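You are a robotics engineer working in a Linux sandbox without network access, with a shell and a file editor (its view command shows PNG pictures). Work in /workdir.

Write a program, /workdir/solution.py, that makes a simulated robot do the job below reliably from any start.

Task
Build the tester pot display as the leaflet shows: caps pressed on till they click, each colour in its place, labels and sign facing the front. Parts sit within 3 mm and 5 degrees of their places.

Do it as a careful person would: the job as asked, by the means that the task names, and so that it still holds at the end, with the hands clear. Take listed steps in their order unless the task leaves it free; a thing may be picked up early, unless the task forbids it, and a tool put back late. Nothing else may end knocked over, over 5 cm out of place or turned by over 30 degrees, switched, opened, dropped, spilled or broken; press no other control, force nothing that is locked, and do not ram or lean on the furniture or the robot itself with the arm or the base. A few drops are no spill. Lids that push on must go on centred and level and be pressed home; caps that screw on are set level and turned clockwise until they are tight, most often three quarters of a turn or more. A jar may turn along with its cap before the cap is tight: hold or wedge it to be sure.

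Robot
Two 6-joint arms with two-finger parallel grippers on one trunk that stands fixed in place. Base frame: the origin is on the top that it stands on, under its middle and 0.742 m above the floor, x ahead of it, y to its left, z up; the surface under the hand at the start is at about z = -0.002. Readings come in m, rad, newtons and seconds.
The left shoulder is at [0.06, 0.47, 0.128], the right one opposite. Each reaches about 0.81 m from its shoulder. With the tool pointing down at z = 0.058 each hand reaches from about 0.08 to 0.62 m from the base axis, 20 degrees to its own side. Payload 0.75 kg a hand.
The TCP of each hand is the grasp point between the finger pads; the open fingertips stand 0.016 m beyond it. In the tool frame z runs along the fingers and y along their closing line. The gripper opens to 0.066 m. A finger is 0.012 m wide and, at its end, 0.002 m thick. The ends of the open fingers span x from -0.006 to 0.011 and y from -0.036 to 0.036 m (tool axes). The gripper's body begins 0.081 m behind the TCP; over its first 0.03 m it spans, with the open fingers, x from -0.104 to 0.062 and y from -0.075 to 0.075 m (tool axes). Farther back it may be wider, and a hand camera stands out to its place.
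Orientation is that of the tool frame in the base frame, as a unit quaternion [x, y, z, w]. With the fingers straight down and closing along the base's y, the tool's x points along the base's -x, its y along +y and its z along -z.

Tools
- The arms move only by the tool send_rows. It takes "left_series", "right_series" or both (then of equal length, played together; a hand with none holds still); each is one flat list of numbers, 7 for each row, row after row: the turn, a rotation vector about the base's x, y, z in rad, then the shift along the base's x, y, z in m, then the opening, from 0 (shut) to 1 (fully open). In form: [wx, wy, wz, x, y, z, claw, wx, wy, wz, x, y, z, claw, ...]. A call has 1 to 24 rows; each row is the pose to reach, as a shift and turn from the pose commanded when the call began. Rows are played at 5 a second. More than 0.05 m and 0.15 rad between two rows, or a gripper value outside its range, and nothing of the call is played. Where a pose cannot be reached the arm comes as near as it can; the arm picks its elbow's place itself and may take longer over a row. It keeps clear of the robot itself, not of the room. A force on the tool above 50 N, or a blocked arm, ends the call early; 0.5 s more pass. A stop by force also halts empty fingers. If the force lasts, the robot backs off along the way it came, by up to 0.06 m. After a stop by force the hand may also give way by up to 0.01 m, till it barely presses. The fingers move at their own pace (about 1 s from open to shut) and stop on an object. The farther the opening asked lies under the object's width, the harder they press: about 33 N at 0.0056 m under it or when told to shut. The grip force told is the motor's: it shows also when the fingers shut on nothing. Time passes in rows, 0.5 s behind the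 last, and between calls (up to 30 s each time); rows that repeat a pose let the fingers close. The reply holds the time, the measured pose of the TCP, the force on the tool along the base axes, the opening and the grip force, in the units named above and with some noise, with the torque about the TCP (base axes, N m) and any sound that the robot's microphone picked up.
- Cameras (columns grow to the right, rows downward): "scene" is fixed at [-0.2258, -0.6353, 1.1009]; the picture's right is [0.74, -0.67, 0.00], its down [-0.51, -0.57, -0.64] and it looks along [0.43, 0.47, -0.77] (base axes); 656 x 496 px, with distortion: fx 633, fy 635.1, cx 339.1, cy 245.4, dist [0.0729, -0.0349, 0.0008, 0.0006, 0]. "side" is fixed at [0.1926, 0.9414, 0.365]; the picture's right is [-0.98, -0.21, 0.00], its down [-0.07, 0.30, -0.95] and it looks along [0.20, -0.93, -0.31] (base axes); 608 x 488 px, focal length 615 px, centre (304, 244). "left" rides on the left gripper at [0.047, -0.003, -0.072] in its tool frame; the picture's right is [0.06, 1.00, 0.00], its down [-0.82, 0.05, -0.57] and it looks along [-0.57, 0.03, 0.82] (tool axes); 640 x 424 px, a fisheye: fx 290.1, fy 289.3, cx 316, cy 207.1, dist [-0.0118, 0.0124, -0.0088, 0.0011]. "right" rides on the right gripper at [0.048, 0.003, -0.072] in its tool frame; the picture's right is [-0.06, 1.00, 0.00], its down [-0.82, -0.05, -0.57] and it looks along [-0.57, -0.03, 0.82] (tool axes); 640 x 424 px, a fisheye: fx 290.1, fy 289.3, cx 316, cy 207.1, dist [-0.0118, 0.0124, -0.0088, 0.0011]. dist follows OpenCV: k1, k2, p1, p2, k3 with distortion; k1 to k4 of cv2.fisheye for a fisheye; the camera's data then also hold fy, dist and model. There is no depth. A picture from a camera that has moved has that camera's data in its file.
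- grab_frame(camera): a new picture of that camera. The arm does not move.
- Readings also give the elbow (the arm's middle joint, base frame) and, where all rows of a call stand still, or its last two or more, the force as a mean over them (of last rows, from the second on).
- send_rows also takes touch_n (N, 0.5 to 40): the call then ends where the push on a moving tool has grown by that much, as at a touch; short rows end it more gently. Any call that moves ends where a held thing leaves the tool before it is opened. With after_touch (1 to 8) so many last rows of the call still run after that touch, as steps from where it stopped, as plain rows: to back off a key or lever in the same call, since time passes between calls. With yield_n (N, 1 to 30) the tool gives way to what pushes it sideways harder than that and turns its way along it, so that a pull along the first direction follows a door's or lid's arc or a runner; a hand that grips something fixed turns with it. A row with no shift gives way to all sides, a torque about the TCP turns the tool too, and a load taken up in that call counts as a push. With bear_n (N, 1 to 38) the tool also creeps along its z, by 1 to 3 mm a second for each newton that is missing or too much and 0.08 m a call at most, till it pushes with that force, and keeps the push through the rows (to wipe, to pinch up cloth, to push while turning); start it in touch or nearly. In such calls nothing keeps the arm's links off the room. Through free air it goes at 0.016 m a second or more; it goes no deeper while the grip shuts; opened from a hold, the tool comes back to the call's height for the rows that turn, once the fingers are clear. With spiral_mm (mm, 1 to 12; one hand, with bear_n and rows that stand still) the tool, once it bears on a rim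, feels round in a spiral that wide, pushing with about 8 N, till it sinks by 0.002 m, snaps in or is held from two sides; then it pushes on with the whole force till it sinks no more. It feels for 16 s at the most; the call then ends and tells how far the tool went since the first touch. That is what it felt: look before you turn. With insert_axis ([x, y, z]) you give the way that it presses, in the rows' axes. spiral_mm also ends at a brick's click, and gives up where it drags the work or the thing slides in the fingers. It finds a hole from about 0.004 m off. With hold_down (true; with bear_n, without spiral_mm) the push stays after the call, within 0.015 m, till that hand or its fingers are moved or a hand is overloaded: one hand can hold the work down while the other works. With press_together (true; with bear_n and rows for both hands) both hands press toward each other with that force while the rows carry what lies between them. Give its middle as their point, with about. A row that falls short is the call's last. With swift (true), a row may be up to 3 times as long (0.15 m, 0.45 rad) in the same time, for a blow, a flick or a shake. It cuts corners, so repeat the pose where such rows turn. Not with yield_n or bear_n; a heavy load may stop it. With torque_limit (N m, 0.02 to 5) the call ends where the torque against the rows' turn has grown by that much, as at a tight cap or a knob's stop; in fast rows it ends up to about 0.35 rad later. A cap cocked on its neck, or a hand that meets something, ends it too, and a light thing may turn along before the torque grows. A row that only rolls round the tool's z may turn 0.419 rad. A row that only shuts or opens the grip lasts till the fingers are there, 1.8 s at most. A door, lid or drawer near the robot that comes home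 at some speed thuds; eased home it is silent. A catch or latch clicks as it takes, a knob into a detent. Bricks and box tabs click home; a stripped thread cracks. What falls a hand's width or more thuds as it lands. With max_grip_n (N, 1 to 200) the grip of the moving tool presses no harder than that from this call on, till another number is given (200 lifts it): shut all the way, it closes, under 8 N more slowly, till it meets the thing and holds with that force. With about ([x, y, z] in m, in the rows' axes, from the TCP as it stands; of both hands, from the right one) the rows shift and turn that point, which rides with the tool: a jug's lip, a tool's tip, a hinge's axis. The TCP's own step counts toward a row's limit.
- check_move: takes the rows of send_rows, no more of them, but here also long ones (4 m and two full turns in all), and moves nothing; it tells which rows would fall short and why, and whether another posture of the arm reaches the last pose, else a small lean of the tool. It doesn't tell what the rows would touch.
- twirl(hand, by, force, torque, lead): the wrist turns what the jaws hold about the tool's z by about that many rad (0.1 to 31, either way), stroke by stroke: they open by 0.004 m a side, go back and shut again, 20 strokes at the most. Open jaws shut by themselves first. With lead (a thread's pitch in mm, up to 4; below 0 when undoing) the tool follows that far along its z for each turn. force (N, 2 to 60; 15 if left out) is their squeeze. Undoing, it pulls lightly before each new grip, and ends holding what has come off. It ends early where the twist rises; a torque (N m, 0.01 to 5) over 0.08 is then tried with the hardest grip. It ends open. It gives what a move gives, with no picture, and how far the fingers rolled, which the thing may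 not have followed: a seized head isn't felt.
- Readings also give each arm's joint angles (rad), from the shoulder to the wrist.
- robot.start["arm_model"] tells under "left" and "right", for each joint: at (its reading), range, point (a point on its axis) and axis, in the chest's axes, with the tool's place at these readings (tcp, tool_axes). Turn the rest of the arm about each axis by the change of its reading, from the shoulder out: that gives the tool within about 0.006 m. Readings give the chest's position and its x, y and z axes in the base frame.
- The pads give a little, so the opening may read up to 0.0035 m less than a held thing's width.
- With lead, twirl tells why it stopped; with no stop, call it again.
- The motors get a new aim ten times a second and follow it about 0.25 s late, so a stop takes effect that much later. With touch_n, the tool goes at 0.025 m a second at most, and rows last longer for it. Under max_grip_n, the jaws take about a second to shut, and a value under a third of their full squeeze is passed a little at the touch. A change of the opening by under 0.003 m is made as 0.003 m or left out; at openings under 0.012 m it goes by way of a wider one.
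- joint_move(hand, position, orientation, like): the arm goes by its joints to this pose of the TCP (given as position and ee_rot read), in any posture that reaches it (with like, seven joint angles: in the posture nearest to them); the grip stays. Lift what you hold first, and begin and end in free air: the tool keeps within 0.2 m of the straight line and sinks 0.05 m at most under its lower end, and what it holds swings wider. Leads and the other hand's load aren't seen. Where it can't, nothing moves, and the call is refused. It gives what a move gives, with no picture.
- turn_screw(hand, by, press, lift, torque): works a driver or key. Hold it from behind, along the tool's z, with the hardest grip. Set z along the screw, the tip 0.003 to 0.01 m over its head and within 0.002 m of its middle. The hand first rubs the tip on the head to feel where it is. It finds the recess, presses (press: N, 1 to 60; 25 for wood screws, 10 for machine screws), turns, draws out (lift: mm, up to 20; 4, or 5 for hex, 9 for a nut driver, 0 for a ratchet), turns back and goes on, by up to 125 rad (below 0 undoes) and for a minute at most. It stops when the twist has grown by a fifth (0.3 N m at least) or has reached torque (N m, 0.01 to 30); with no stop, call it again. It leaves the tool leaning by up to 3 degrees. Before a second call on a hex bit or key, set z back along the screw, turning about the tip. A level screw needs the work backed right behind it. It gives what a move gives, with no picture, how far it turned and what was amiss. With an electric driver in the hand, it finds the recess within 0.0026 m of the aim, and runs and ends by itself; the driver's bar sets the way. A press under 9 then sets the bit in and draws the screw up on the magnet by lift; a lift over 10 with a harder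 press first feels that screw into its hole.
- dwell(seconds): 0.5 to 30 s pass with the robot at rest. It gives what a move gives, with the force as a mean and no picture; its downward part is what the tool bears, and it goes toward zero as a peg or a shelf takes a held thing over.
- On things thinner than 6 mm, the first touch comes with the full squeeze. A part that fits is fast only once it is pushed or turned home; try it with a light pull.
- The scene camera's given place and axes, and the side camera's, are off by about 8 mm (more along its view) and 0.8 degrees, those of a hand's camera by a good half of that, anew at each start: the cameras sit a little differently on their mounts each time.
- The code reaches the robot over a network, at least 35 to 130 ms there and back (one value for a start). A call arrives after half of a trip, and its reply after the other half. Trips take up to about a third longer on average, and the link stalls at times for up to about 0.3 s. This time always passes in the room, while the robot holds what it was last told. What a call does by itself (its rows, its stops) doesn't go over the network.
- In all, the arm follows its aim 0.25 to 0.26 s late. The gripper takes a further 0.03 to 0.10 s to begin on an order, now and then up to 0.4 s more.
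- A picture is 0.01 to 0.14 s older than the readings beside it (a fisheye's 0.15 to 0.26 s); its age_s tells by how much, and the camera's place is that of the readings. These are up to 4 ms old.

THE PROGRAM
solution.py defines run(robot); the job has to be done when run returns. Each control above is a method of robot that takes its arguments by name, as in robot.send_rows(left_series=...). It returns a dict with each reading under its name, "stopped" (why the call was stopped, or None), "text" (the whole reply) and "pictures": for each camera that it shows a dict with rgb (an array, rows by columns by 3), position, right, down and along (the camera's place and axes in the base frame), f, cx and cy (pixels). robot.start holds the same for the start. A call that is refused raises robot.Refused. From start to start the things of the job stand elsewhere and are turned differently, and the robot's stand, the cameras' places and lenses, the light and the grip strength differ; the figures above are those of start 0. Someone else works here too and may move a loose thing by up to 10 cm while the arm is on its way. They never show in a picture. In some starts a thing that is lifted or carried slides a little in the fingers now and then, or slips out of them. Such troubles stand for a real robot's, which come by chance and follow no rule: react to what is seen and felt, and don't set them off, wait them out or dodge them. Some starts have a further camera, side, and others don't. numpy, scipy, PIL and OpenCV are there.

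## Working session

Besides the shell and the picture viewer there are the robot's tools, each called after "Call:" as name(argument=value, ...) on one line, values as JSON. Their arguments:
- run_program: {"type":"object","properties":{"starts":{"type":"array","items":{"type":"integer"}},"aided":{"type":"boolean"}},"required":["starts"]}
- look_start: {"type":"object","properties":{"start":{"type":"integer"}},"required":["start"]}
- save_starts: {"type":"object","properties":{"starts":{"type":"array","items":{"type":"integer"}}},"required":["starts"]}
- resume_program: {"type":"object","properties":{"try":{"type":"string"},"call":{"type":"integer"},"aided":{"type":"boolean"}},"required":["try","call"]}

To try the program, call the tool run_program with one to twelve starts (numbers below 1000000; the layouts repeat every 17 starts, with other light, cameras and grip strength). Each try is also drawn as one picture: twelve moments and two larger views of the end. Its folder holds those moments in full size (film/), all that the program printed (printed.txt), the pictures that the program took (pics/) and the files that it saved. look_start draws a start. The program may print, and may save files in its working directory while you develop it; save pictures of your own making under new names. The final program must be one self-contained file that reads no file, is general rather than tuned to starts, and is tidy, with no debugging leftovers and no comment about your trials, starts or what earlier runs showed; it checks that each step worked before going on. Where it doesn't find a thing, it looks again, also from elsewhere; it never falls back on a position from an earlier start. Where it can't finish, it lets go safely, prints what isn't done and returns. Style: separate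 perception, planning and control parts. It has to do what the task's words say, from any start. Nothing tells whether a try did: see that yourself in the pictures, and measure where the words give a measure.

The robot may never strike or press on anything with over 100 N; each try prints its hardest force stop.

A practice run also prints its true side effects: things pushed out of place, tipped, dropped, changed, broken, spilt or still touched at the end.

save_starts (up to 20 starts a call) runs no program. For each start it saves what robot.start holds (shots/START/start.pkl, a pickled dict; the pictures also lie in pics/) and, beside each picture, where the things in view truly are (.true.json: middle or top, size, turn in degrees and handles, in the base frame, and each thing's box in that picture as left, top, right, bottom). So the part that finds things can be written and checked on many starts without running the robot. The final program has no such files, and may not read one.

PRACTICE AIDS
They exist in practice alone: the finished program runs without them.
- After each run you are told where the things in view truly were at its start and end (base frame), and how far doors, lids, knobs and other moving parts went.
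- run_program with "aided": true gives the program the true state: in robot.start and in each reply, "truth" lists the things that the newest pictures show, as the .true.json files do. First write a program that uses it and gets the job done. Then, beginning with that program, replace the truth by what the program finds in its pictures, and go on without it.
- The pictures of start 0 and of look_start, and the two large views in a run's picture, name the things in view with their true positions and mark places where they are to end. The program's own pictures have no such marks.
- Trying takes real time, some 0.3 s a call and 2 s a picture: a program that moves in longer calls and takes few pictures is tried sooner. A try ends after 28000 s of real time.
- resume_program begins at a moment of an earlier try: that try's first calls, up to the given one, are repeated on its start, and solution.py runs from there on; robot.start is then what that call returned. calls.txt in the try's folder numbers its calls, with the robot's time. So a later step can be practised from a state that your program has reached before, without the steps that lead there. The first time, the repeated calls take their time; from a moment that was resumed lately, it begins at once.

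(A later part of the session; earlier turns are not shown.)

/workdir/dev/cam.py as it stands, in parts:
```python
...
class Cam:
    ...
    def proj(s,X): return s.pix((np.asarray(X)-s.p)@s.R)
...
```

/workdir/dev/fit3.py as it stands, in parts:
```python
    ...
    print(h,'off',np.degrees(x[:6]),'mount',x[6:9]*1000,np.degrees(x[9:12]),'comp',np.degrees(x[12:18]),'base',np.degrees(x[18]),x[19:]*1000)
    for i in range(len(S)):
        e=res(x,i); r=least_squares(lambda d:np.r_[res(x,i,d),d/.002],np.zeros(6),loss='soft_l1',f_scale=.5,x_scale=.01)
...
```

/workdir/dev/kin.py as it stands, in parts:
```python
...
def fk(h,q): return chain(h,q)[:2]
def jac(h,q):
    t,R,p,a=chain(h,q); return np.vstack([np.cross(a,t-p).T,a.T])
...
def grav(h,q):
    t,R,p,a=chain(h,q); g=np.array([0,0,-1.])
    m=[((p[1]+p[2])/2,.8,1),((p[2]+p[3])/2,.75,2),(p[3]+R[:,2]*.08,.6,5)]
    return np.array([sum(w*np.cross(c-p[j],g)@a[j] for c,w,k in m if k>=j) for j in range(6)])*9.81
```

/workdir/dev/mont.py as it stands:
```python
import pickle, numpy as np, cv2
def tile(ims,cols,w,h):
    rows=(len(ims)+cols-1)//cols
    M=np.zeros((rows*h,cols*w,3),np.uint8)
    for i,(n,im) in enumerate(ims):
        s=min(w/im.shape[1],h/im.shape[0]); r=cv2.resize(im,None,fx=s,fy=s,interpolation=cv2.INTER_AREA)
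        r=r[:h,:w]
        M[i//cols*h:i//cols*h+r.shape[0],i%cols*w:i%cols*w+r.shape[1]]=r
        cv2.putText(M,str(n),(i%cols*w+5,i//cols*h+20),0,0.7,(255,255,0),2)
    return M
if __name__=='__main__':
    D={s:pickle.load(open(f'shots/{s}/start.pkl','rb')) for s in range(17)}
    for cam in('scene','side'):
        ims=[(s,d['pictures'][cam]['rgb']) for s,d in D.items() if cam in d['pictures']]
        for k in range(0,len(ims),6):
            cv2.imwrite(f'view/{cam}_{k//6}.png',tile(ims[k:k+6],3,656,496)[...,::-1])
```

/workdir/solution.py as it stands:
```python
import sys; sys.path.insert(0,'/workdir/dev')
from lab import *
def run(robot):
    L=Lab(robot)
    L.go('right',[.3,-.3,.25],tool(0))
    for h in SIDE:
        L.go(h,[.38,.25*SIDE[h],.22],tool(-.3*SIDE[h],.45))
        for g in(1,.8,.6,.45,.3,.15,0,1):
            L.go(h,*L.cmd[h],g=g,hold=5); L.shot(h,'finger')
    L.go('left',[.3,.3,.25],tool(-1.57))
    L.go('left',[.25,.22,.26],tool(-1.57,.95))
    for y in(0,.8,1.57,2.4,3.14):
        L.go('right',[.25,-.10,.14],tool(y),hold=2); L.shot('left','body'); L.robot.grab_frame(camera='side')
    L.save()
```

```bash
cd /workdir && python -c "
import pickle,numpy as np,cv2,sys
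sys.path.insert(0,'dev')
from mont import tile
d=pickle.load(open('runs/008_start0/data.pkl','rb'))
S=d['shots']
ims=[(i,S[i]['rgb'][::-1,::-1].copy()) for i in (0,2,5,7,9,13,15,17,21)]
cv2.imwrite('view/a.png',tile(ims,3,640,424)[...,::-1])
"; cat runs/003_start0/solution.py; ls runs/004_start0/pics | head -20
```

```text
import numpy as np, time, os, cv2
from scipy.spatial.transform import Rotation as Rot
def run(robot):
    print(os.getcwd(), os.listdir('.'), os.path.exists('/workdir/dev'), os.cpu_count())
    print(dir(robot))
    s=robot.start
    cmd={h:[np.array(s[h+'_position']),Rot.from_quat(s[h+'_ee_rot'])] for h in('left','right')}
    def go(h,p,R,g=1.0):
        p0,R0=cmd[h]; dp=np.array(p)-p0; w=(R*R0.inv()).as_rotvec()
        n=int(max(np.linalg.norm(dp)/0.04,np.linalg.norm(w)/0.13))+1
        rows=[]
        for i in range(1,n+1): rows+=list(w*i/n)+list(dp*i/n)+[g]
        c=robot.check_move(**{h+'_series':rows}); print('CHECK',c)
        t=time.time()
        r=robot.send_rows(**{h+'_series':rows})
        print('GO',h,p,time.time()-t,r.keys(),list(r['pictures'].keys()));print(r['text'])
        cmd[h]=[np.array(p),R]
        return r
    down=Rot.from_quat([0,1,0,0])
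    def pitched(a): return Rot.from_rotvec([0,-a,0])*down
    go('left',[0.33,0.35,0.25],down)
    for p,a in(([0.47,0.0,0.25],0.3),([0.53,0.1,0.22],0.4),([0.53,-0.05,0.22],0.4),([0.50,0.1,0.15],0.3),([0.50,-0.03,0.15],0.3),([0.48,0.03,0.10],0.3)):
        go('right',p,pitched(a))
        r=robot.dwell(seconds=0.5); print(r['text'])
        t=time.time();r=robot.grab_frame(camera='right'); print(time.time()-t,r.keys(),r['text'])
    r=robot.grab_frame(camera='scene')
000_left.json
000_left.png
000_right.json
000_right.png
000_scene.json
000_scene.png
000_side.json
000_side.png
003_left.json
003_left.png
006_left.json
006_left.png
008_left.json
008_left.png
010_left.json
010_left.png
012_left.json
012_left.png
016_right.json
016_right.png
```

View /workdir/view/a.png

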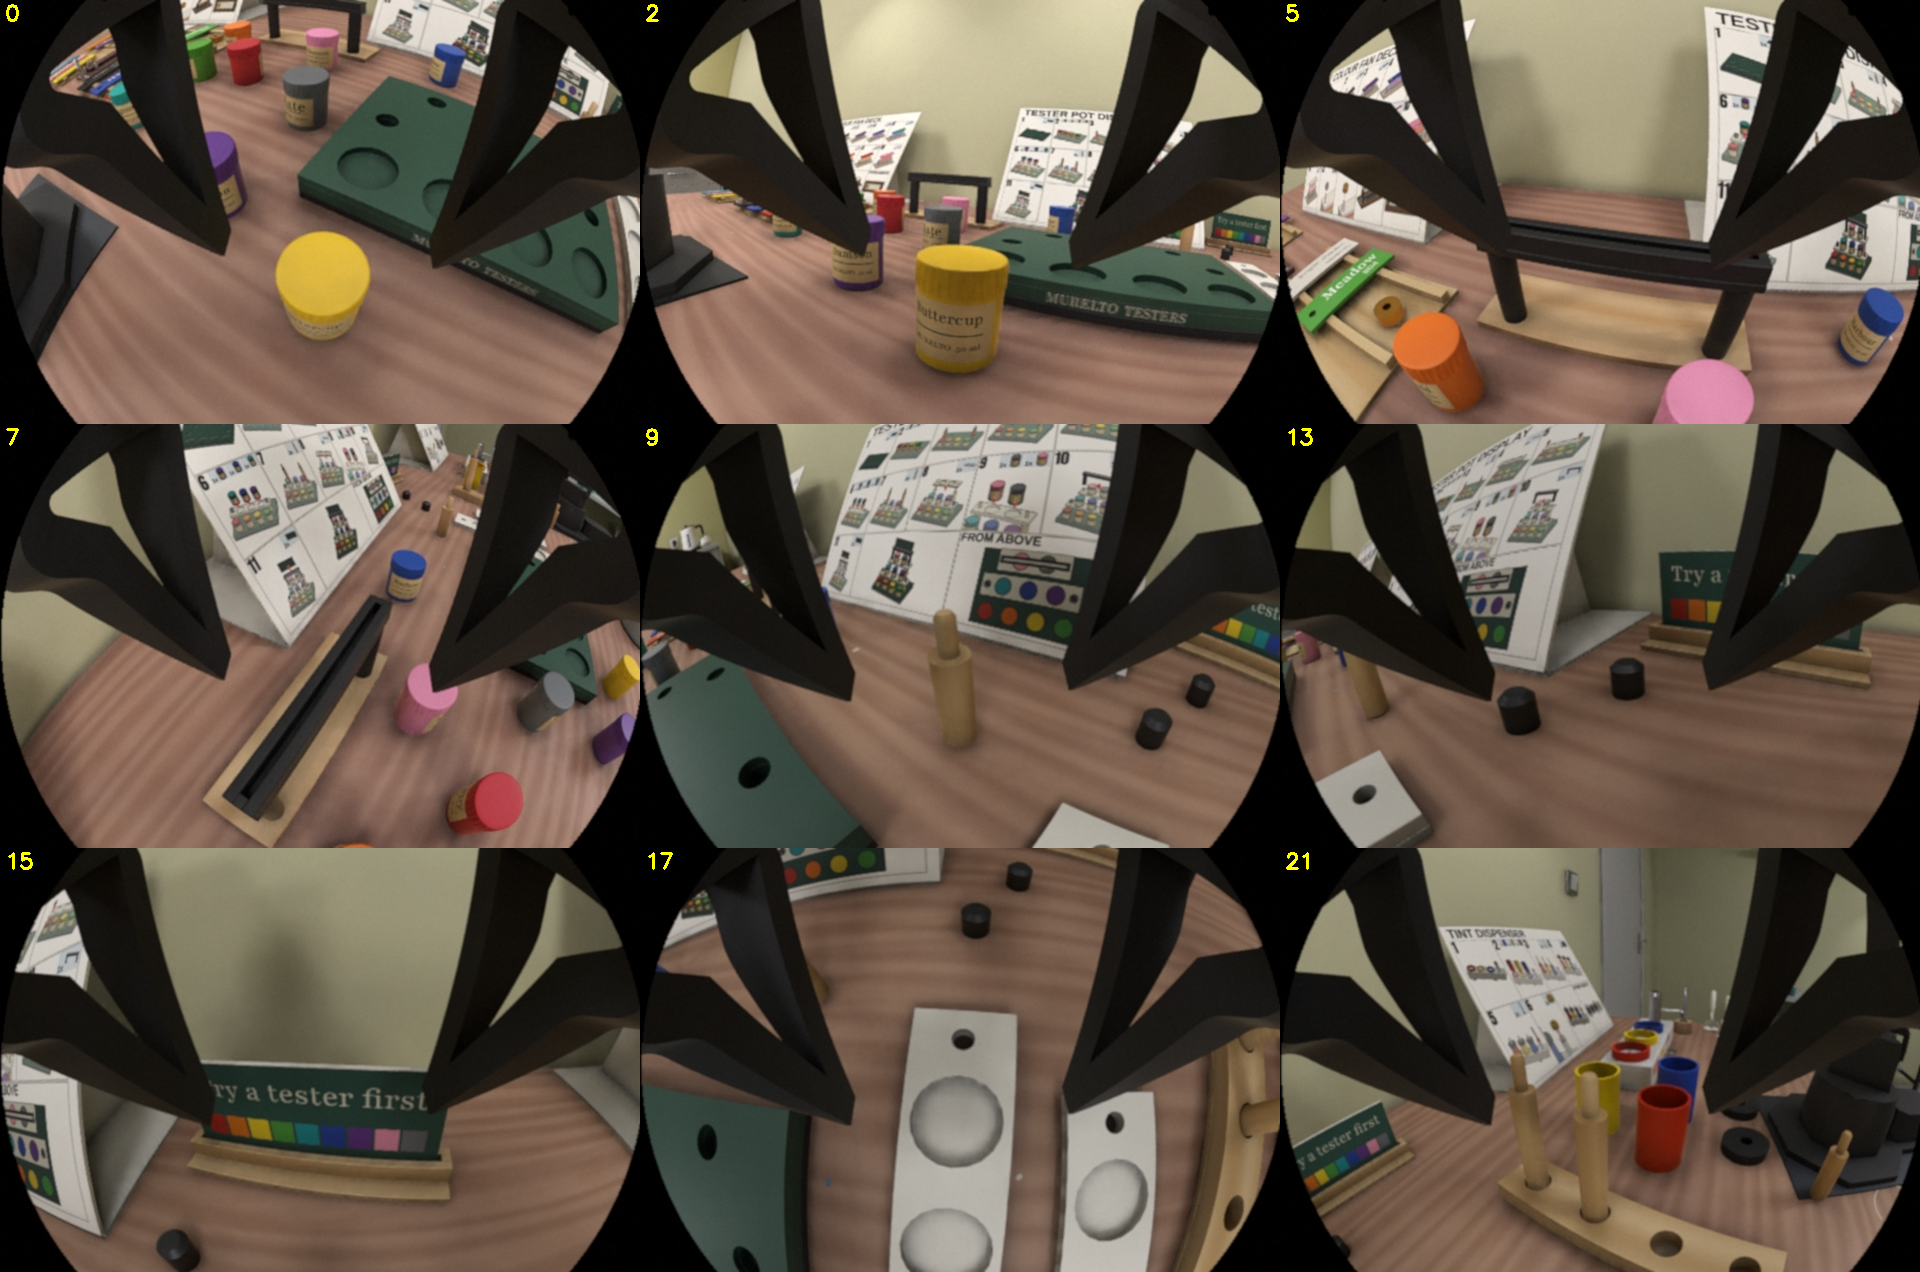

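```bash
cd /workdir && python -c "
import pickle,numpy as np,cv2,sys
sys.path.insert(0,'dev')
from mont import tile
d=pickle.load(open('runs/004_start0/data.pkl','rb'))
S=[p for p in d['shots'] if p['tag']!='base']
print([(p['tag'],np.round(p['position'],2)) for p in S])
ims=[(i,cv2.resize(S[i]['rgb'][::-1,::-1].copy(),None,fx=1.5,fy=1.5,interpolation=cv2.INTER_CUBIC)) for i in range(len(S))][-4:]
cv2.imwrite('view/a.png',tile(ims,2,960,636)[...,::-1])
"
```

```text
[('leaflet', array([0.42, 0.19, 0.24])), ('leaflet', array([0.47, 0.14, 0.23])), ('leaflet', array([0.48, 0.2 , 0.23])), ('leaflet', array([0.48, 0.2 , 0.18])), ('leaflet', array([0.46, 0.12, 0.16])), ('leaflet', array([ 0.42, -0.1 ,  0.24])), ('leaflet', array([ 0.47, -0.05,  0.23])), ('leaflet', array([ 0.47, -0.05,  0.18])), ('leaflet', array([ 0.45, -0.04,  0.13]))]
```

View /workdir/view/a.png

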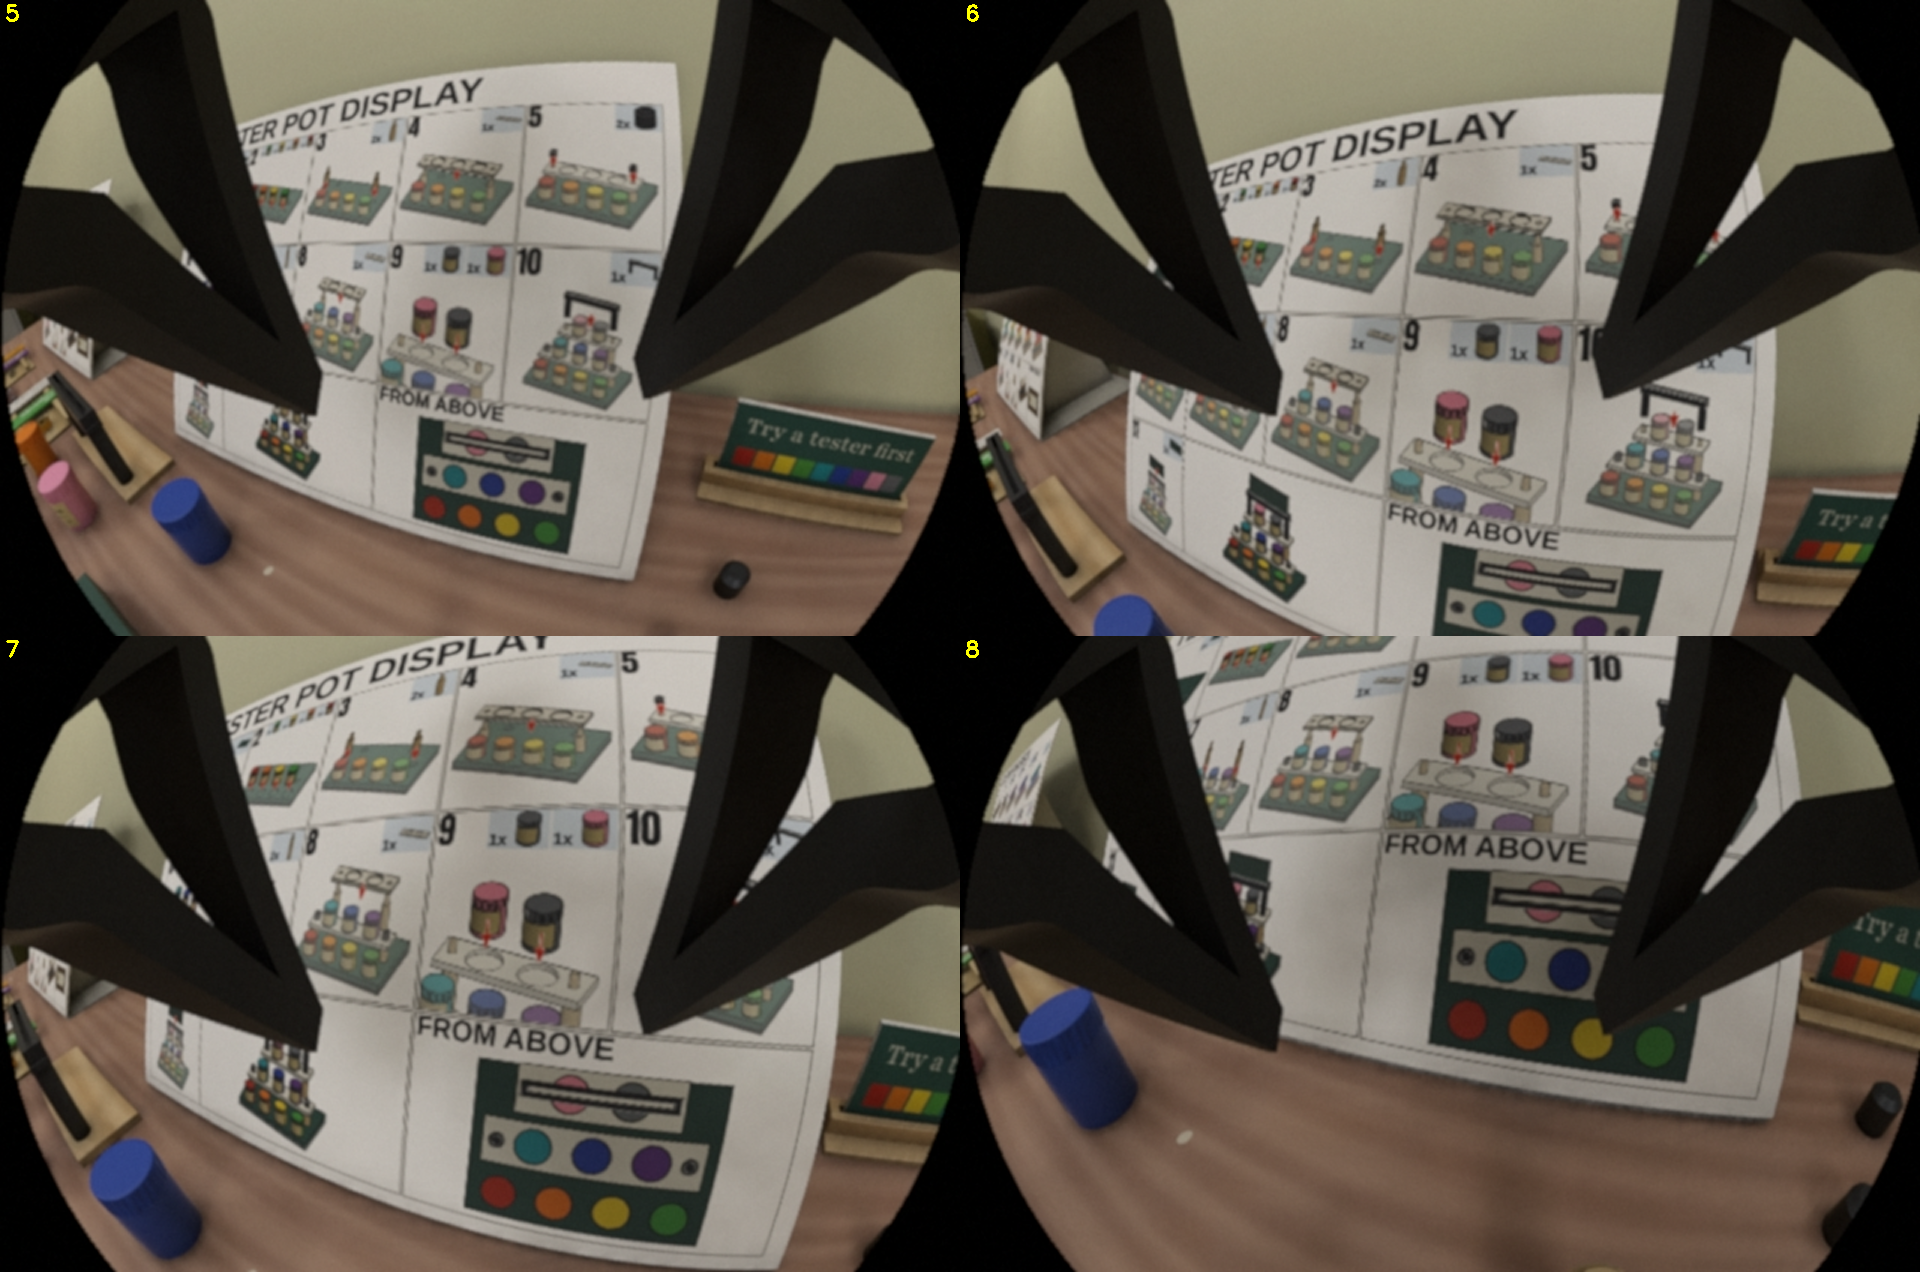

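```bash
cd /workdir && python -c "
import pickle,numpy as np,cv2,sys
sys.path.insert(0,'dev')
from mont import tile
d=pickle.load(open('runs/009_start0/data.pkl','rb'))
S=d['shots']
for i,P in enumerate(S): print(i,P['h'],P['tag'],P['r'][P['h']+'_finger_gap'])
g=lambda im:(255*(im[::-1,::-1]/255.)**.55).astype(np.uint8).copy()
F=[i for i,P in enumerate(S) if P['tag']=='finger' and P['h']=='left']
ims=[(i,cv2.resize(g(S[i]['rgb']),None,fx=1.5,fy=1.5,interpolation=cv2.INTER_CUBIC)) for i in (F[0],F[2],F[4],F[6])]
cv2.imwrite('view/a.png',tile(ims,2,960,636)[...,::-1])
ims=[(i,g(P['rgb'])) for i,P in enumerate(S) if P['tag']=='body']
cv2.imwrite('view/b.png',tile(ims,3,640,424)[...,::-1])
"
```

```text
0 left finger 0.0661
1 left finger 0.0531
2 left finger 0.04
3 left finger 0.0299
4 left finger 0.02
5 left finger 0.0099
6 left finger 0.0
7 left finger 0.0655
8 right finger 0.0661
9 right finger 0.0531
10 right finger 0.04
11 right finger 0.0299
12 right finger 0.02
13 right finger 0.0099
14 right finger 0.0
15 right finger 0.0661
16 left body 0.0655
17 left body 0.0655
18 left body 0.0655
19 left body 0.0655
20 left body 0.0655
```

View /workdir/view/a.png

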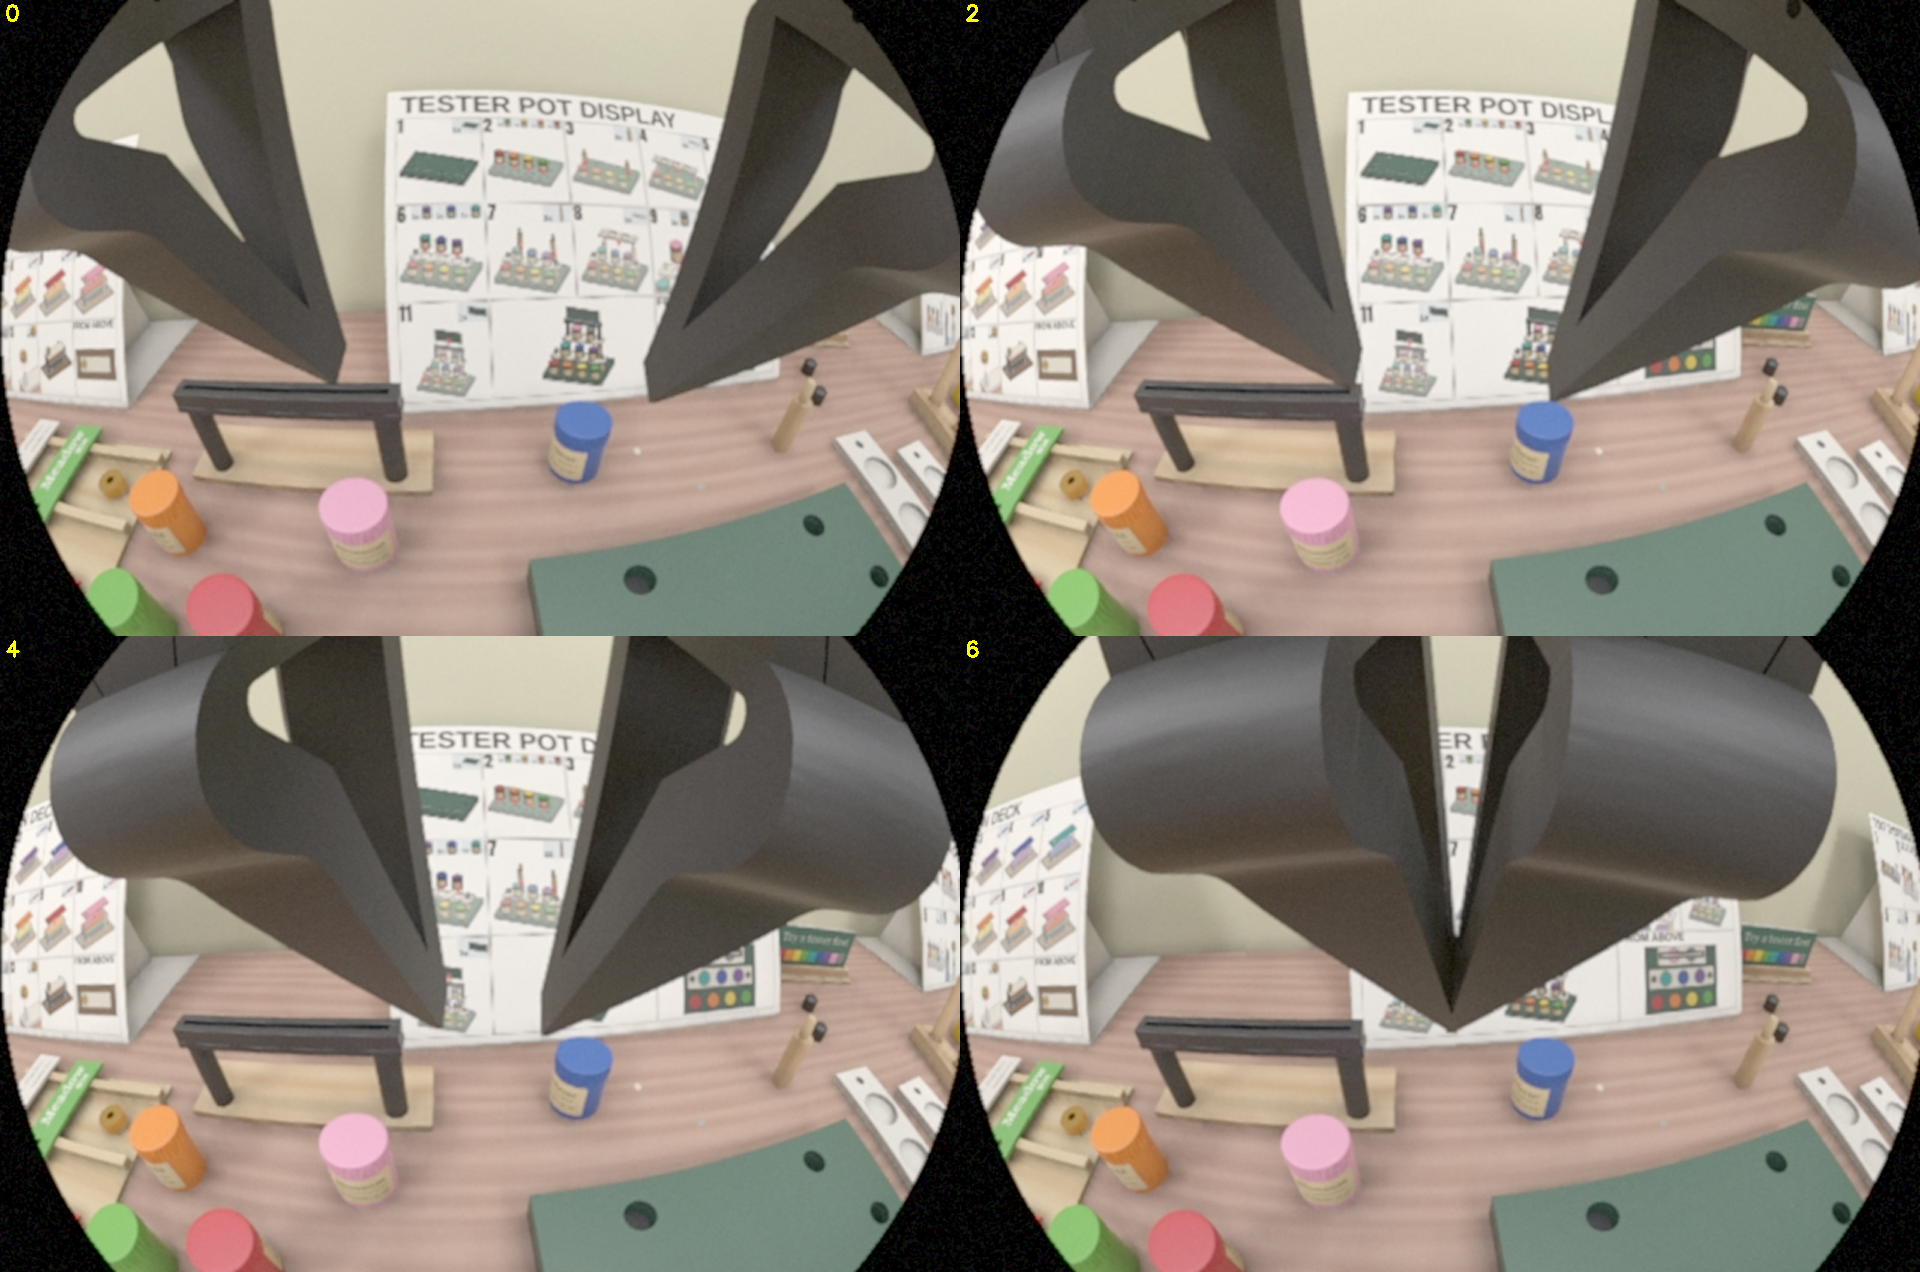

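View /workdir/view/b.png

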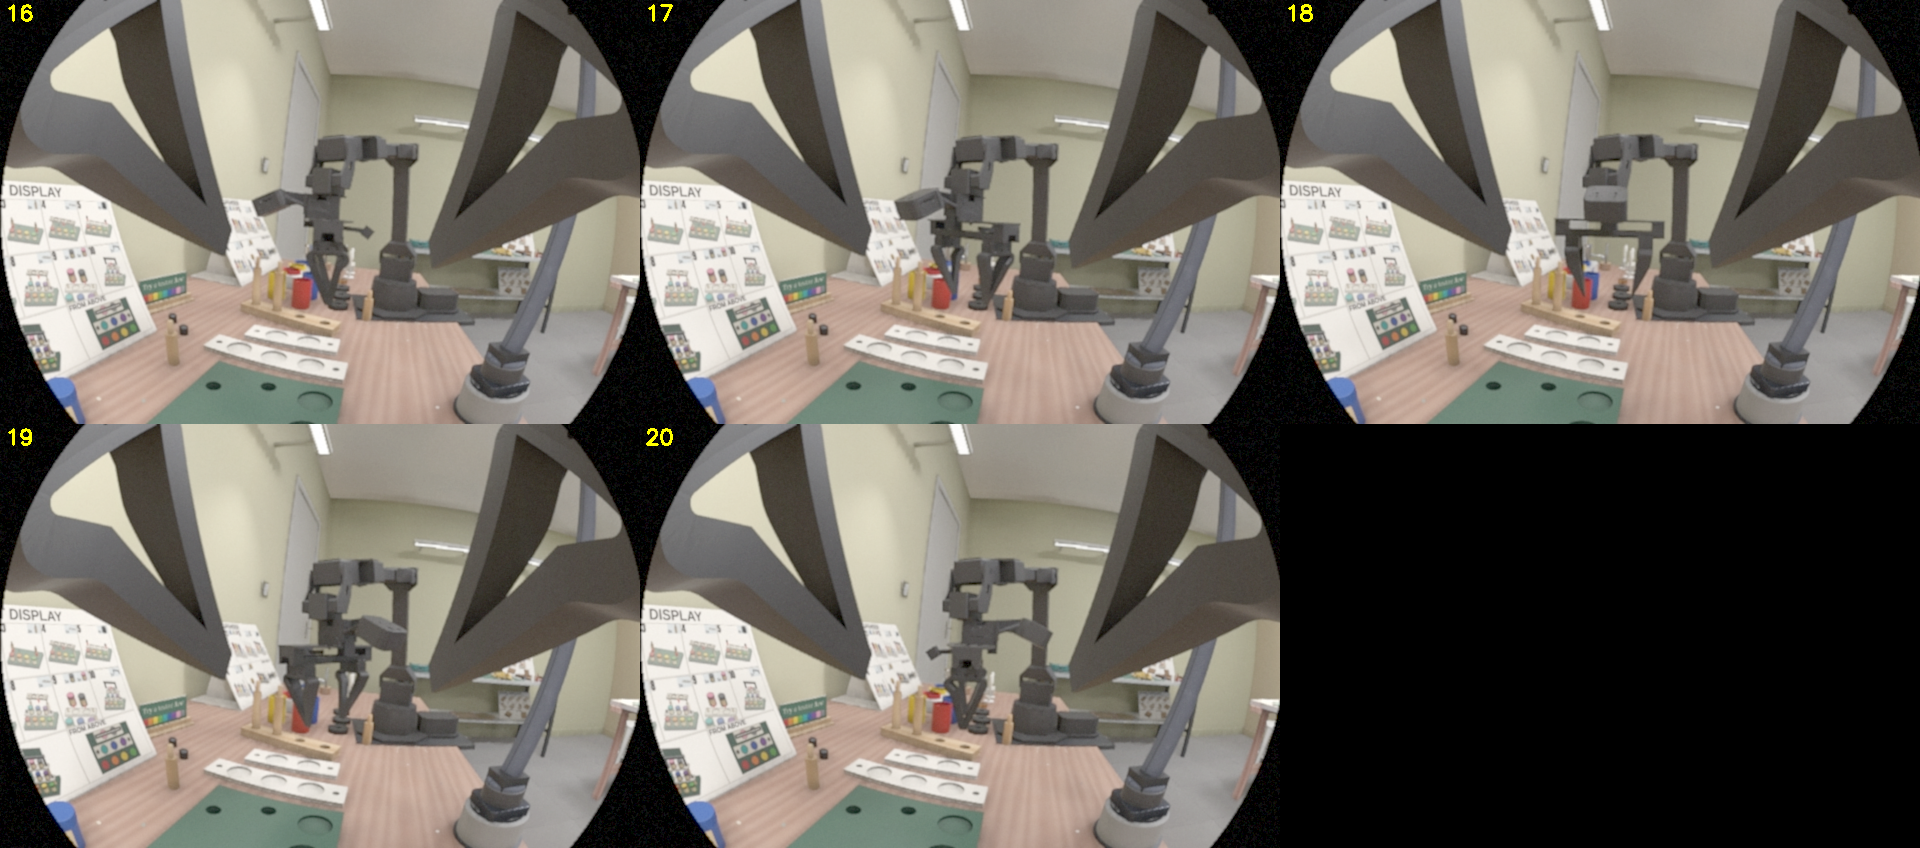

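```bash
cd /workdir && sed -i 's/^    for i in range(len(S)):$/    print(np.round(x[:12],5).tolist(),np.round(mp,5).tolist(),Rot.from_matrix(mR).as_rotvec().round(5).tolist())\n    for i in range(0):/' dev/fit3.py && time python dev/fit3.py
```

```text
left off [ 0.84 -0.05 -0.28 -1.16  0.21  1.53] mount [0.61 2.27 9.75] [-0.13 -0.26 -0.04] comp [-0.   -0.03  0.01 -0.45  0.12  0.  ] base -0.611363808664988 [ 0.69 -2.08  0.42  0.48]
[0.01467, -0.00084, -0.00488, -0.02019, 0.00359, 0.0267, 0.00061, 0.00227, 0.00975, -0.00222, -0.0046, -0.00068] [0.04663, -0.00334, -0.07271] [-0.49069, -0.4621, 1.45787]
right off [-0.42 -0.23  0.11  2.37 -0.05  0.73] mount [-5.24 -1.96 10.54] [-0.12  0.1   0.03] comp [ 0.   -0.02 -0.06 -1.11  0.03  0.  ] base 0.3911323898995663 [ 0.2   4.26 -0.25 -1.  ]
[-0.0073, -0.00397, 0.0019, 0.04136, -0.00082, 0.01281, -0.00524, -0.00196, 0.01054, -0.00213, 0.00174, 0.00045] [0.04718, 0.00314, -0.07193] [-0.46954, -0.49869, 1.57479]
real	0m6.112s
user	0m9.721s
sys	0m0.211s
```

```bash
cd /workdir && cat > dev/fing.py <<'EOF'
import sys,pickle; sys.path.insert(0,'/workdir/dev')
from cam import *; from kin import *
from scipy.optimize import least_squares
from scipy.ndimage import map_coordinates
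np.set_printoptions(linewidth=200,suppress=True,precision=2)
ex=lambda w:Rot.from_rotvec(w).as_matrix()
S=[p for p in pickle.load(open('runs/009_start0/data.pkl','rb'))['shots'] if p['tag']=='finger']
MT={'left':(np.array([0.04663,-0.00334,-0.07271])+[0.00061,0.00227,0.00975],ex([-0.00222,-0.0046,-0.00068])@ex([-0.49069,-0.4621,1.45787])),
'right':(np.array([0.04718,0.00314,-0.07193])+[-0.00524,-0.00196,0.01054],ex([-0.00213,0.00174,0.00045])@ex([-0.46954,-0.49869,1.57479]))}
def cam(P):
    c=Cam(P); c.p,c.R=MT[P['h']]; return c
gap=lambda P:P['r'][P['h']+'_finger_gap']
def tri(obs):
    def f(x):
        r=[]
        for i,u,v,s in obs:
            P=S[i]; r+=list(cam(P).proj([x[0],s*(x[1]+gap(P)/2),x[2]])-[639.5-u/1.5-.17,423.5-v/1.5-.17])
        return r
    r=least_squares(f,[0,0,-.02],x_scale=.01); return r.x*1000,np.abs(r.fun).max()
if __name__=='__main__':
    for n,o in dict(tipnear=[(0,337,382,1),(2,395,387,1),(4,443,390,1),(6,492,394,1),(0,651,402,-1),(2,592,400,-1),(4,545,398,-1)],
      tipfar=[(0,345,347,1),(2,401,351,1),(4,446,355,1),(0,645,363,-1),(2,589,360,-1),(4,543,358,-1)],
      outer=[(0,85,252,1),(2,150,248,1),(4,185,243,1),(6,260,238,1)],
      inner=[(0,150,235,1),(2,235,225,1),(4,310,222,1),(6,432,220,1)],
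      vee=[(0,308,307,1),(2,372,310,1),(4,427,314,1),(0,689,325,-1),(2,621,319,-1),(4,566,320,-1)],
      kink=[(0,165,155,1),(2,250,138,1),(4,332,130,1),(6,445,125,1)]).items(): print(n,*tri(o))
EOF
python dev/fing.py
```

```text
tipnear [ 8.33  0.28 16.3 ] 1.5219195013955016
tipfar [-0.94  0.41 16.55] 0.869063266269336
outer [ 16.78  25.69 -33.75] 6.394414799928882
inner [ 19.42   5.67 -38.5 ] 6.5373545109687825
vee [ 2.55  2.11 -2.8 ] 1.8922366413302143
kink [ 12.19   5.01 -44.03] 3.608912107392314
```

```bash
mkdir -p /workdir/src && cd /workdir && cat > src/10_geometry.py <<'EOF'
"""Build the tester pot display with two arms and their hand cameras.

The file has five parts: geometry, the shapes of the kit, perception, planning and control.
Lengths are in metres, angles in radians, and a pose is a 4 x 4 matrix in the robot's base frame.
"""
import itertools
from dataclasses import dataclass, field

import cv2
import numpy as np
from scipy.optimize import least_squares, linear_sum_assignment
from scipy.spatial.transform import Rotation

MM = 0.001
DEG = np.pi / 180


class Setback(Exception):
    """A step did not work out; the caller may look again and try another way."""


# ======================================================================================
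# Geometry
# ======================================================================================

def shift(x=0.0, y=0.0, z=0.0):
    x, y, z = np.broadcast_arrays(x, y, z)
    pose = np.tile(np.eye(4), x.shape + (1, 1))
    pose[..., 0, 3], pose[..., 1, 3], pose[..., 2, 3] = x, y, z
    return pose


def turn(axis, angle):
    """Rotation about the x (0), y (1) or z (2) axis; the angle may be an array."""
    angle = np.asarray(angle, float)
    i, j = (axis + 1) % 3, (axis + 2) % 3
    pose = np.tile(np.eye(4), angle.shape + (1, 1))
    pose[..., i, i] = pose[..., j, j] = np.cos(angle)
    pose[..., j, i] = np.sin(angle)
    pose[..., i, j] = -pose[..., j, i]
    return pose


def make_pose(rotation, position):
    pose = np.eye(4)
    pose[:3, :3], pose[:3, 3] = rotation, position
    return pose


def from_twist(twist):
    """Pose from a shift and a rotation vector."""
    return make_pose(cv2.Rodrigues(np.asarray(twist[3:], float))[0], twist[:3])


def to_twist(pose):
    return np.r_[pose[:3, 3], Rotation.from_matrix(pose[:3, :3]).as_rotvec()]


def invert(pose):
    return np.linalg.inv(pose)


def carry(pose, points):
    """Points of a frame in its parent frame; several poses give several sets of points."""
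    points = np.asarray(points)
    if pose.ndim == 2:
        return points @ pose[:3, :3].T + pose[:3, 3]
    return points @ np.swapaxes(pose[..., :3, :3], -1, -2) + pose[..., None, :3, 3]


def unit(vectors):
    return vectors / (np.linalg.norm(vectors, axis=-1, keepdims=True) + 1e-12)


def wrap(angle, period=2 * np.pi):
    return (angle + period / 2) % period - period / 2


def heading(pose):
    return np.arctan2(pose[..., 1, 0], pose[..., 0, 0])


def lean(pose):
    """Angle between the pose's z axis and its parent's."""
    return np.arccos(np.clip(pose[..., 2, 2], -1, 1))


def blend(start, end, count):
    """Poses along the straight way from start (left out) to end."""
    step = to_twist(invert(start) @ end)
    return np.array([start @ from_twist(step * share) for share in np.arange(1, count + 1) / count])


class Linkage:
    """Kinematics of one arm: waist, shoulder, elbow, forearm roll, wrist pitch, wrist roll."""

    UPPER = np.array([0.05964, 0.0, 0.3])
    FOREARM = 0.3
    HAND = 0.1997
    LOWEST = np.array([-2.95, -1.75, 0.42, -2.95, 0.22, -2.95])
    HIGHEST = np.array([2.95, 1.15, 2.95, 2.95, 2.05, 2.95])

    def __init__(self, side):
        self.sign = 1 if side == "left" else -1
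        self.shoulder = np.array([0.06, 0.47 * self.sign, 0.128])

    def frames(self, joints):
        """Frames of the upper arm, the forearm and the tool; joints may be an array of postures."""
        q = np.moveaxis(np.asarray(joints, float), -1, 0)
        upper = shift(*self.shoulder) @ turn(2, -self.sign * q[0]) @ turn(1, q[1])
        fore = upper @ shift(*self.UPPER) @ turn(1, q[2])
        wrist = fore @ shift(z=self.FOREARM) @ turn(2, -self.sign * q[3]) @ turn(1, q[4])
        return upper, fore, wrist @ turn(2, -self.sign * q[5]) @ shift(z=self.HAND)

    def tool(self, joints):
        return self.frames(joints)[2]

    def solve(self, tool):
        """Elbow-up joint angles for tool poses; a pose out of reach gets the stretched arm."""
        wrist = tool[..., :3, 3] - self.HAND * tool[..., :3, 2] - self.shoulder
        out, up = np.hypot(wrist[..., 0], wrist[..., 1]), wrist[..., 2]
        upper, kink = np.linalg.norm(self.UPPER), np.arctan2(self.UPPER[0], self.UPPER[2])
        cosine = (out ** 2 + up ** 2 - upper ** 2 - self.FOREARM ** 2) / (2 * upper * self.FOREARM)
        bend = np.arccos(np.clip(cosine, -1, 1))
        waist = np.arctan2(wrist[..., 1], wrist[..., 0])
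        pitch = np.arctan2(out, up) - kink - np.arctan2(self.FOREARM * np.sin(bend),
                                                        upper + self.FOREARM * np.cos(bend))
        rest = turn(1, -pitch - bend - kink) @ turn(2, -waist) @ tool
        return np.stack([-self.sign * waist, pitch, bend + kink,
                         -self.sign * np.arctan2(rest[..., 1, 2], rest[..., 0, 2]), lean(rest),
                         -self.sign * np.arctan2(rest[..., 2, 1], -rest[..., 2, 0])], -1)

    def allows(self, joints):
        return ((joints >= self.LOWEST) & (joints <= self.HIGHEST)).all(-1)

    def jacobian(self, joints, point=(0, 0, 0)):
        """Shift of a point of the tool, and turn of the tool, for each joint's motion."""
        tools = self.tool(joints + np.vstack([np.zeros(6), 1e-5 * np.eye(6)])) @ shift(*point)
        turns = Rotation.from_matrix(tools[1:, :3, :3] @ tools[0, :3, :3].T).as_rotvec()
        return np.hstack([tools[1:, :3, 3] - tools[0, :3, 3], turns]).T / 1e-5

    def weight_torques(self, joints):
        """Torque that the weight of the links puts on each joint."""
        upper, fore, tool = self.frames(joints + np.vstack([np.zeros(6), 1e-5 * np.eye(6)]))
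        elbow, wrist = fore[:, 2, 3], tool[:, 2, 3] - self.HAND * tool[:, 2, 2]
        energy = 9.81 * (0.4 * elbow + 0.375 * (elbow + wrist) + 0.6 * (wrist + 0.08 * tool[:, 2, 2]))
        return (energy[0] - energy[1:]) / 1e-5
EOF
cat > src/60_arm.py <<'EOF'


# ======================================================================================
# Control: one arm
# ======================================================================================

class Arm:
    """Moves one arm along joint paths, making up for its calibration errors and joint friction."""

    FULL_GAP = 66 * MM
    ROWS_PER_CALL = 24

    def __init__(self, robot, side):
        self.robot, self.side = robot, side
        self.linkage = Linkage(side)
        self.reading = robot.start
        self.offsets = np.zeros(6)
        self.aim = None
        self.opening = 1.0
        self.held = None
        self.sounds = []

    # ---- what the arm reports

    @property
    def read_tool(self):
        rotation = Rotation.from_quat(self.reading[self.side + "_ee_rot"]).as_matrix()
        return make_pose(rotation, self.reading[self.side + "_position"])

    @property
    def joints(self):
        return self.linkage.solve(self.read_tool) + self.offsets

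    @property
    def tool(self):
        return self.linkage.tool(self.joints)

    @property
    def gap(self):
        return self.reading[self.side + "_finger_gap"]

    # ---- commands

    def anchor(self):
        """Give an absolute aim, so that later rows, which are relative, start from a known one."""
        tool = self.read_tool
        self.reading = self.robot.joint_move(
            hand=self.side, position=tool[:3, 3].tolist(),
            orientation=Rotation.from_matrix(tool[:3, :3]).as_quat().tolist(),
            like=list(self.reading[self.side + "_joint angles"]))
        self.aim = self.linkage.solve(tool)

    def play(self, aims, openings=None, **options):
        """Send joint aims as rows."""
        aims = np.asarray(aims)
        openings = np.full(len(aims), self.opening) if openings is None else np.asarray(openings)
        for first in range(0, len(aims), self.ROWS_PER_CALL):
            chunk = slice(first, first + self.ROWS_PER_CALL)
            origin, tools = self.linkage.tool(self.aim), self.linkage.tool(aims[chunk])
            turns = Rotation.from_matrix(tools[:, :3, :3] @ origin[:3, :3].T).as_rotvec()
            rows = np.c_[turns, tools[:, :3, 3] - origin[:3, 3], openings[chunk]]
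            self.reading = self.robot.send_rows(**{self.side + "_series": rows.ravel().tolist()}, **options)
            self.aim, self.opening = aims[chunk][-1], float(openings[chunk][-1])
            self.sounds.append(self.reading["text"])
            if self.reading["stopped"]:
                raise Setback(f"the {self.side} arm was stopped: {self.reading['stopped']}")

    def slack(self, joints):
        """Middle and half width of the band round its aim in which friction lets each joint rest."""
        load = self.linkage.weight_torques(joints)
        middle = np.array([0, 4 + 3.6 * load[1], 1.7 * load[2], 17 * load[3], 1 + 5 * load[4], 0])
        half = np.array([3, 10.5 + 1.7 * abs(load[1]), 2.4 * abs(load[2]), 2, 3.5, 3])
        return middle / 1000, half / 1000

    def lead(self, postures, share=0.95):
        """Aims that take the joints through these postures against their friction."""
        aims, aim, last = [], self.aim, self.joints
        for posture in postures:
            middle, half = self.slack(posture)
            move = posture - last
            moving = np.abs(move) > 6e-4
            wanted = posture - self.offsets - middle + share * half * np.sign(move)
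            ahead = np.where(move > 0, np.maximum(wanted, aim + move / 2), np.minimum(wanted, aim + move / 2))
            aim, last = np.where(moving, ahead, aim), np.where(moving, posture, last)
            aims.append(aim)
        return np.array(aims)

    def pace(self, path, speed):
        """Postures, one for each row, that run along a joint path with a soft start and end."""
        path = np.vstack([self.joints, path])
        fine = np.vstack([np.linspace(a, b, 8, endpoint=False) for a, b in zip(path, path[1:])] + [path[-1]])
        tools = self.linkage.tool(fine)
        shifts = np.linalg.norm(np.diff(tools[:, :3, 3], axis=0), axis=1)
        turns = Rotation.from_matrix(tools[1:, :3, :3] @ np.swapaxes(tools[:-1, :3, :3], 1, 2)).magnitude()
        swings = np.abs(np.diff(fine, axis=0)).max(1)
        time = np.r_[0, np.cumsum(np.max([shifts * 5 / speed, turns / 0.125, swings / 0.2], 0) + 1e-9)]
        count = int(np.ceil(time[-1]))
        steps = np.ones(1) if count < 2 else np.r_[0.4, np.ones(count - 1), 0.45, 0.15]
        moments = np.cumsum(steps) / steps.sum() * time[-1]
        return np.stack([np.interp(moments, time, angles) for angles in fine.T], 1)

    def within_limits(self, aims):
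        """The same aims, with more rows wherever two lie too far apart for one row."""
        rows, last = [], self.aim
        for aim in aims:
            step = to_twist(invert(self.linkage.tool(last)) @ self.linkage.tool(aim))
            count = int(max(np.linalg.norm(step[:3]) / 0.048, np.linalg.norm(step[3:]) / 0.145)) + 1
            rows.extend(np.linspace(last, aim, count + 1)[1:])
            last = aim
        return rows

    def follow(self, path, speed=0.2, rest=1):
        aims = self.within_limits(self.lead(self.pace(np.atleast_2d(path), speed)))
        self.play(aims + aims[-1:] * rest)

    def line_to(self, tool, speed=0.06, rest=0):
        path = self.linkage.solve(blend(self.tool, tool, 6))
        self.follow(path, speed, rest)

    def trim(self, tool, point=(0, 0, 0), tolerance=0.3 * MM, tries=4):
        """Bring a point of the tool right over its place, using the wrist, which has least friction."""
        for _ in range(tries):
            now = self.tool
            miss = carry(tool, point) - carry(now, point)
            twist = Rotation.from_matrix(tool[:3, :3] @ now[:3, :3].T).as_rotvec()
            if np.linalg.norm(miss[:2]) < tolerance and abs(twist[2]) < 0.3 * DEG:
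                break
            if np.linalg.norm(miss[:2]) > 3 * MM or np.linalg.norm(twist) > 1.5 * DEG:
                self.line_to(tool)
                continue
            weights = np.array([1, 1, 0.02, 0.01, 0.01, 0.1])
            jacobian = self.linkage.jacobian(self.joints, point)[:, 3:] * weights[:, None]
            step = np.linalg.lstsq(jacobian, np.r_[miss, twist] * weights, rcond=None)[0]
            self.play(self.lead([self.joints + np.r_[0, 0, 0, np.clip(step, -0.03, 0.03)]], share=0.8))

    def set_gap(self, gap, **options):
        opening = float(np.clip(gap / self.FULL_GAP, 0, 1))
        self.play([self.aim] * 3, [opening] * 3, **options)
EOF
cat > dev/load.py <<'EOF'
"""exec the src parts into one namespace (as the built file would be)"""
import glob
def load(ns,skip=()):
    for f in sorted(glob.glob('/workdir/src/*.py')):
        if not any(s in f for s in skip): exec(compile(open(f).read(),f,'exec'),ns)
EOF
cat > dev/t7.py <<'EOF'
import sys; sys.path.insert(0,'/workdir/dev')
from load import load; load(globals())
import kin
for h in('left','right'):
    L=Linkage(h); q=np.array([.5,.3,1.2,.3,1.2,.7]); T=L.tool(q); print(np.round(T[:3,3]-kin.fk(h,q)[0],4),np.abs(L.solve(T)-q).max(),np.round(L.weight_torques(q)-kin.grav(h,q),3),np.abs(L.jacobian(q)-kin.jac(h,q)).max())
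EOF
python dev/t7.py
python - <<'EOF'
import sys,pickle; sys.path.insert(0,'/workdir/dev')
from cam import *
S=pickle.load(open('/workdir/runs/008_start0/data.pkl','rb'))['shots']
for i in (11,17): 
    cv2.imwrite(f'/workdir/view/s{i}.png',S[i]['rgb'][...,::-1])
EOF
grep -n "short post\|long post" view/list.txt | head -4; cat runs/009_start0/solution.py
```

```text
[-0.0003  0.0002  0.0001] 4.440892098500626e-16 [ 0.    -0.006 -0.    -0.    -0.    -0.   ] 0.0003433314124312581
[-0.0003 -0.0002  0.0001] 4.440892098500626e-16 [ 0.    -0.006 -0.    -0.    -0.    -0.   ] 0.0003433314124312581
10:     long post [0.355, -0.324, 0.069] [0.02, 0.02, 0.132] -112.0 0 [0.003, 0.135] {}
11:     long post [0.411, -0.346, 0.069] [0.02, 0.02, 0.132] -112.0 0 [0.003, 0.135] {}
16:     short post [0.143, -0.366, 0.036] [0.02, 0.02, 0.077] 31.0 0 [-0.002, 0.075] {}
17:     short post [0.473, -0.057, 0.036] [0.02, 0.02, 0.077] 98.0 0 [-0.002, 0.075] {}
import sys; sys.path.insert(0,'/workdir/dev')
from lab import *
def run(robot):
    L=Lab(robot)
    L.go('right',[.3,-.3,.25],tool(0))
    for h in SIDE:
        L.go(h,[.38,.25*SIDE[h],.22],tool(-.3*SIDE[h],.45))
        for g in(1,.8,.6,.45,.3,.15,0,1):
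            L.go(h,*L.cmd[h],g=g,hold=5); L.shot(h,'finger')
    L.go('left',[.3,.3,.25],tool(-1.57))
    L.go('left',[.25,.22,.26],tool(-1.57,.95))
    for y in(0,.8,1.57,2.4,3.14):
        L.go('right',[.25,-.10,.14],tool(y),hold=2); L.shot('left','body'); L.robot.grab_frame(camera='side')
    L.save()
```

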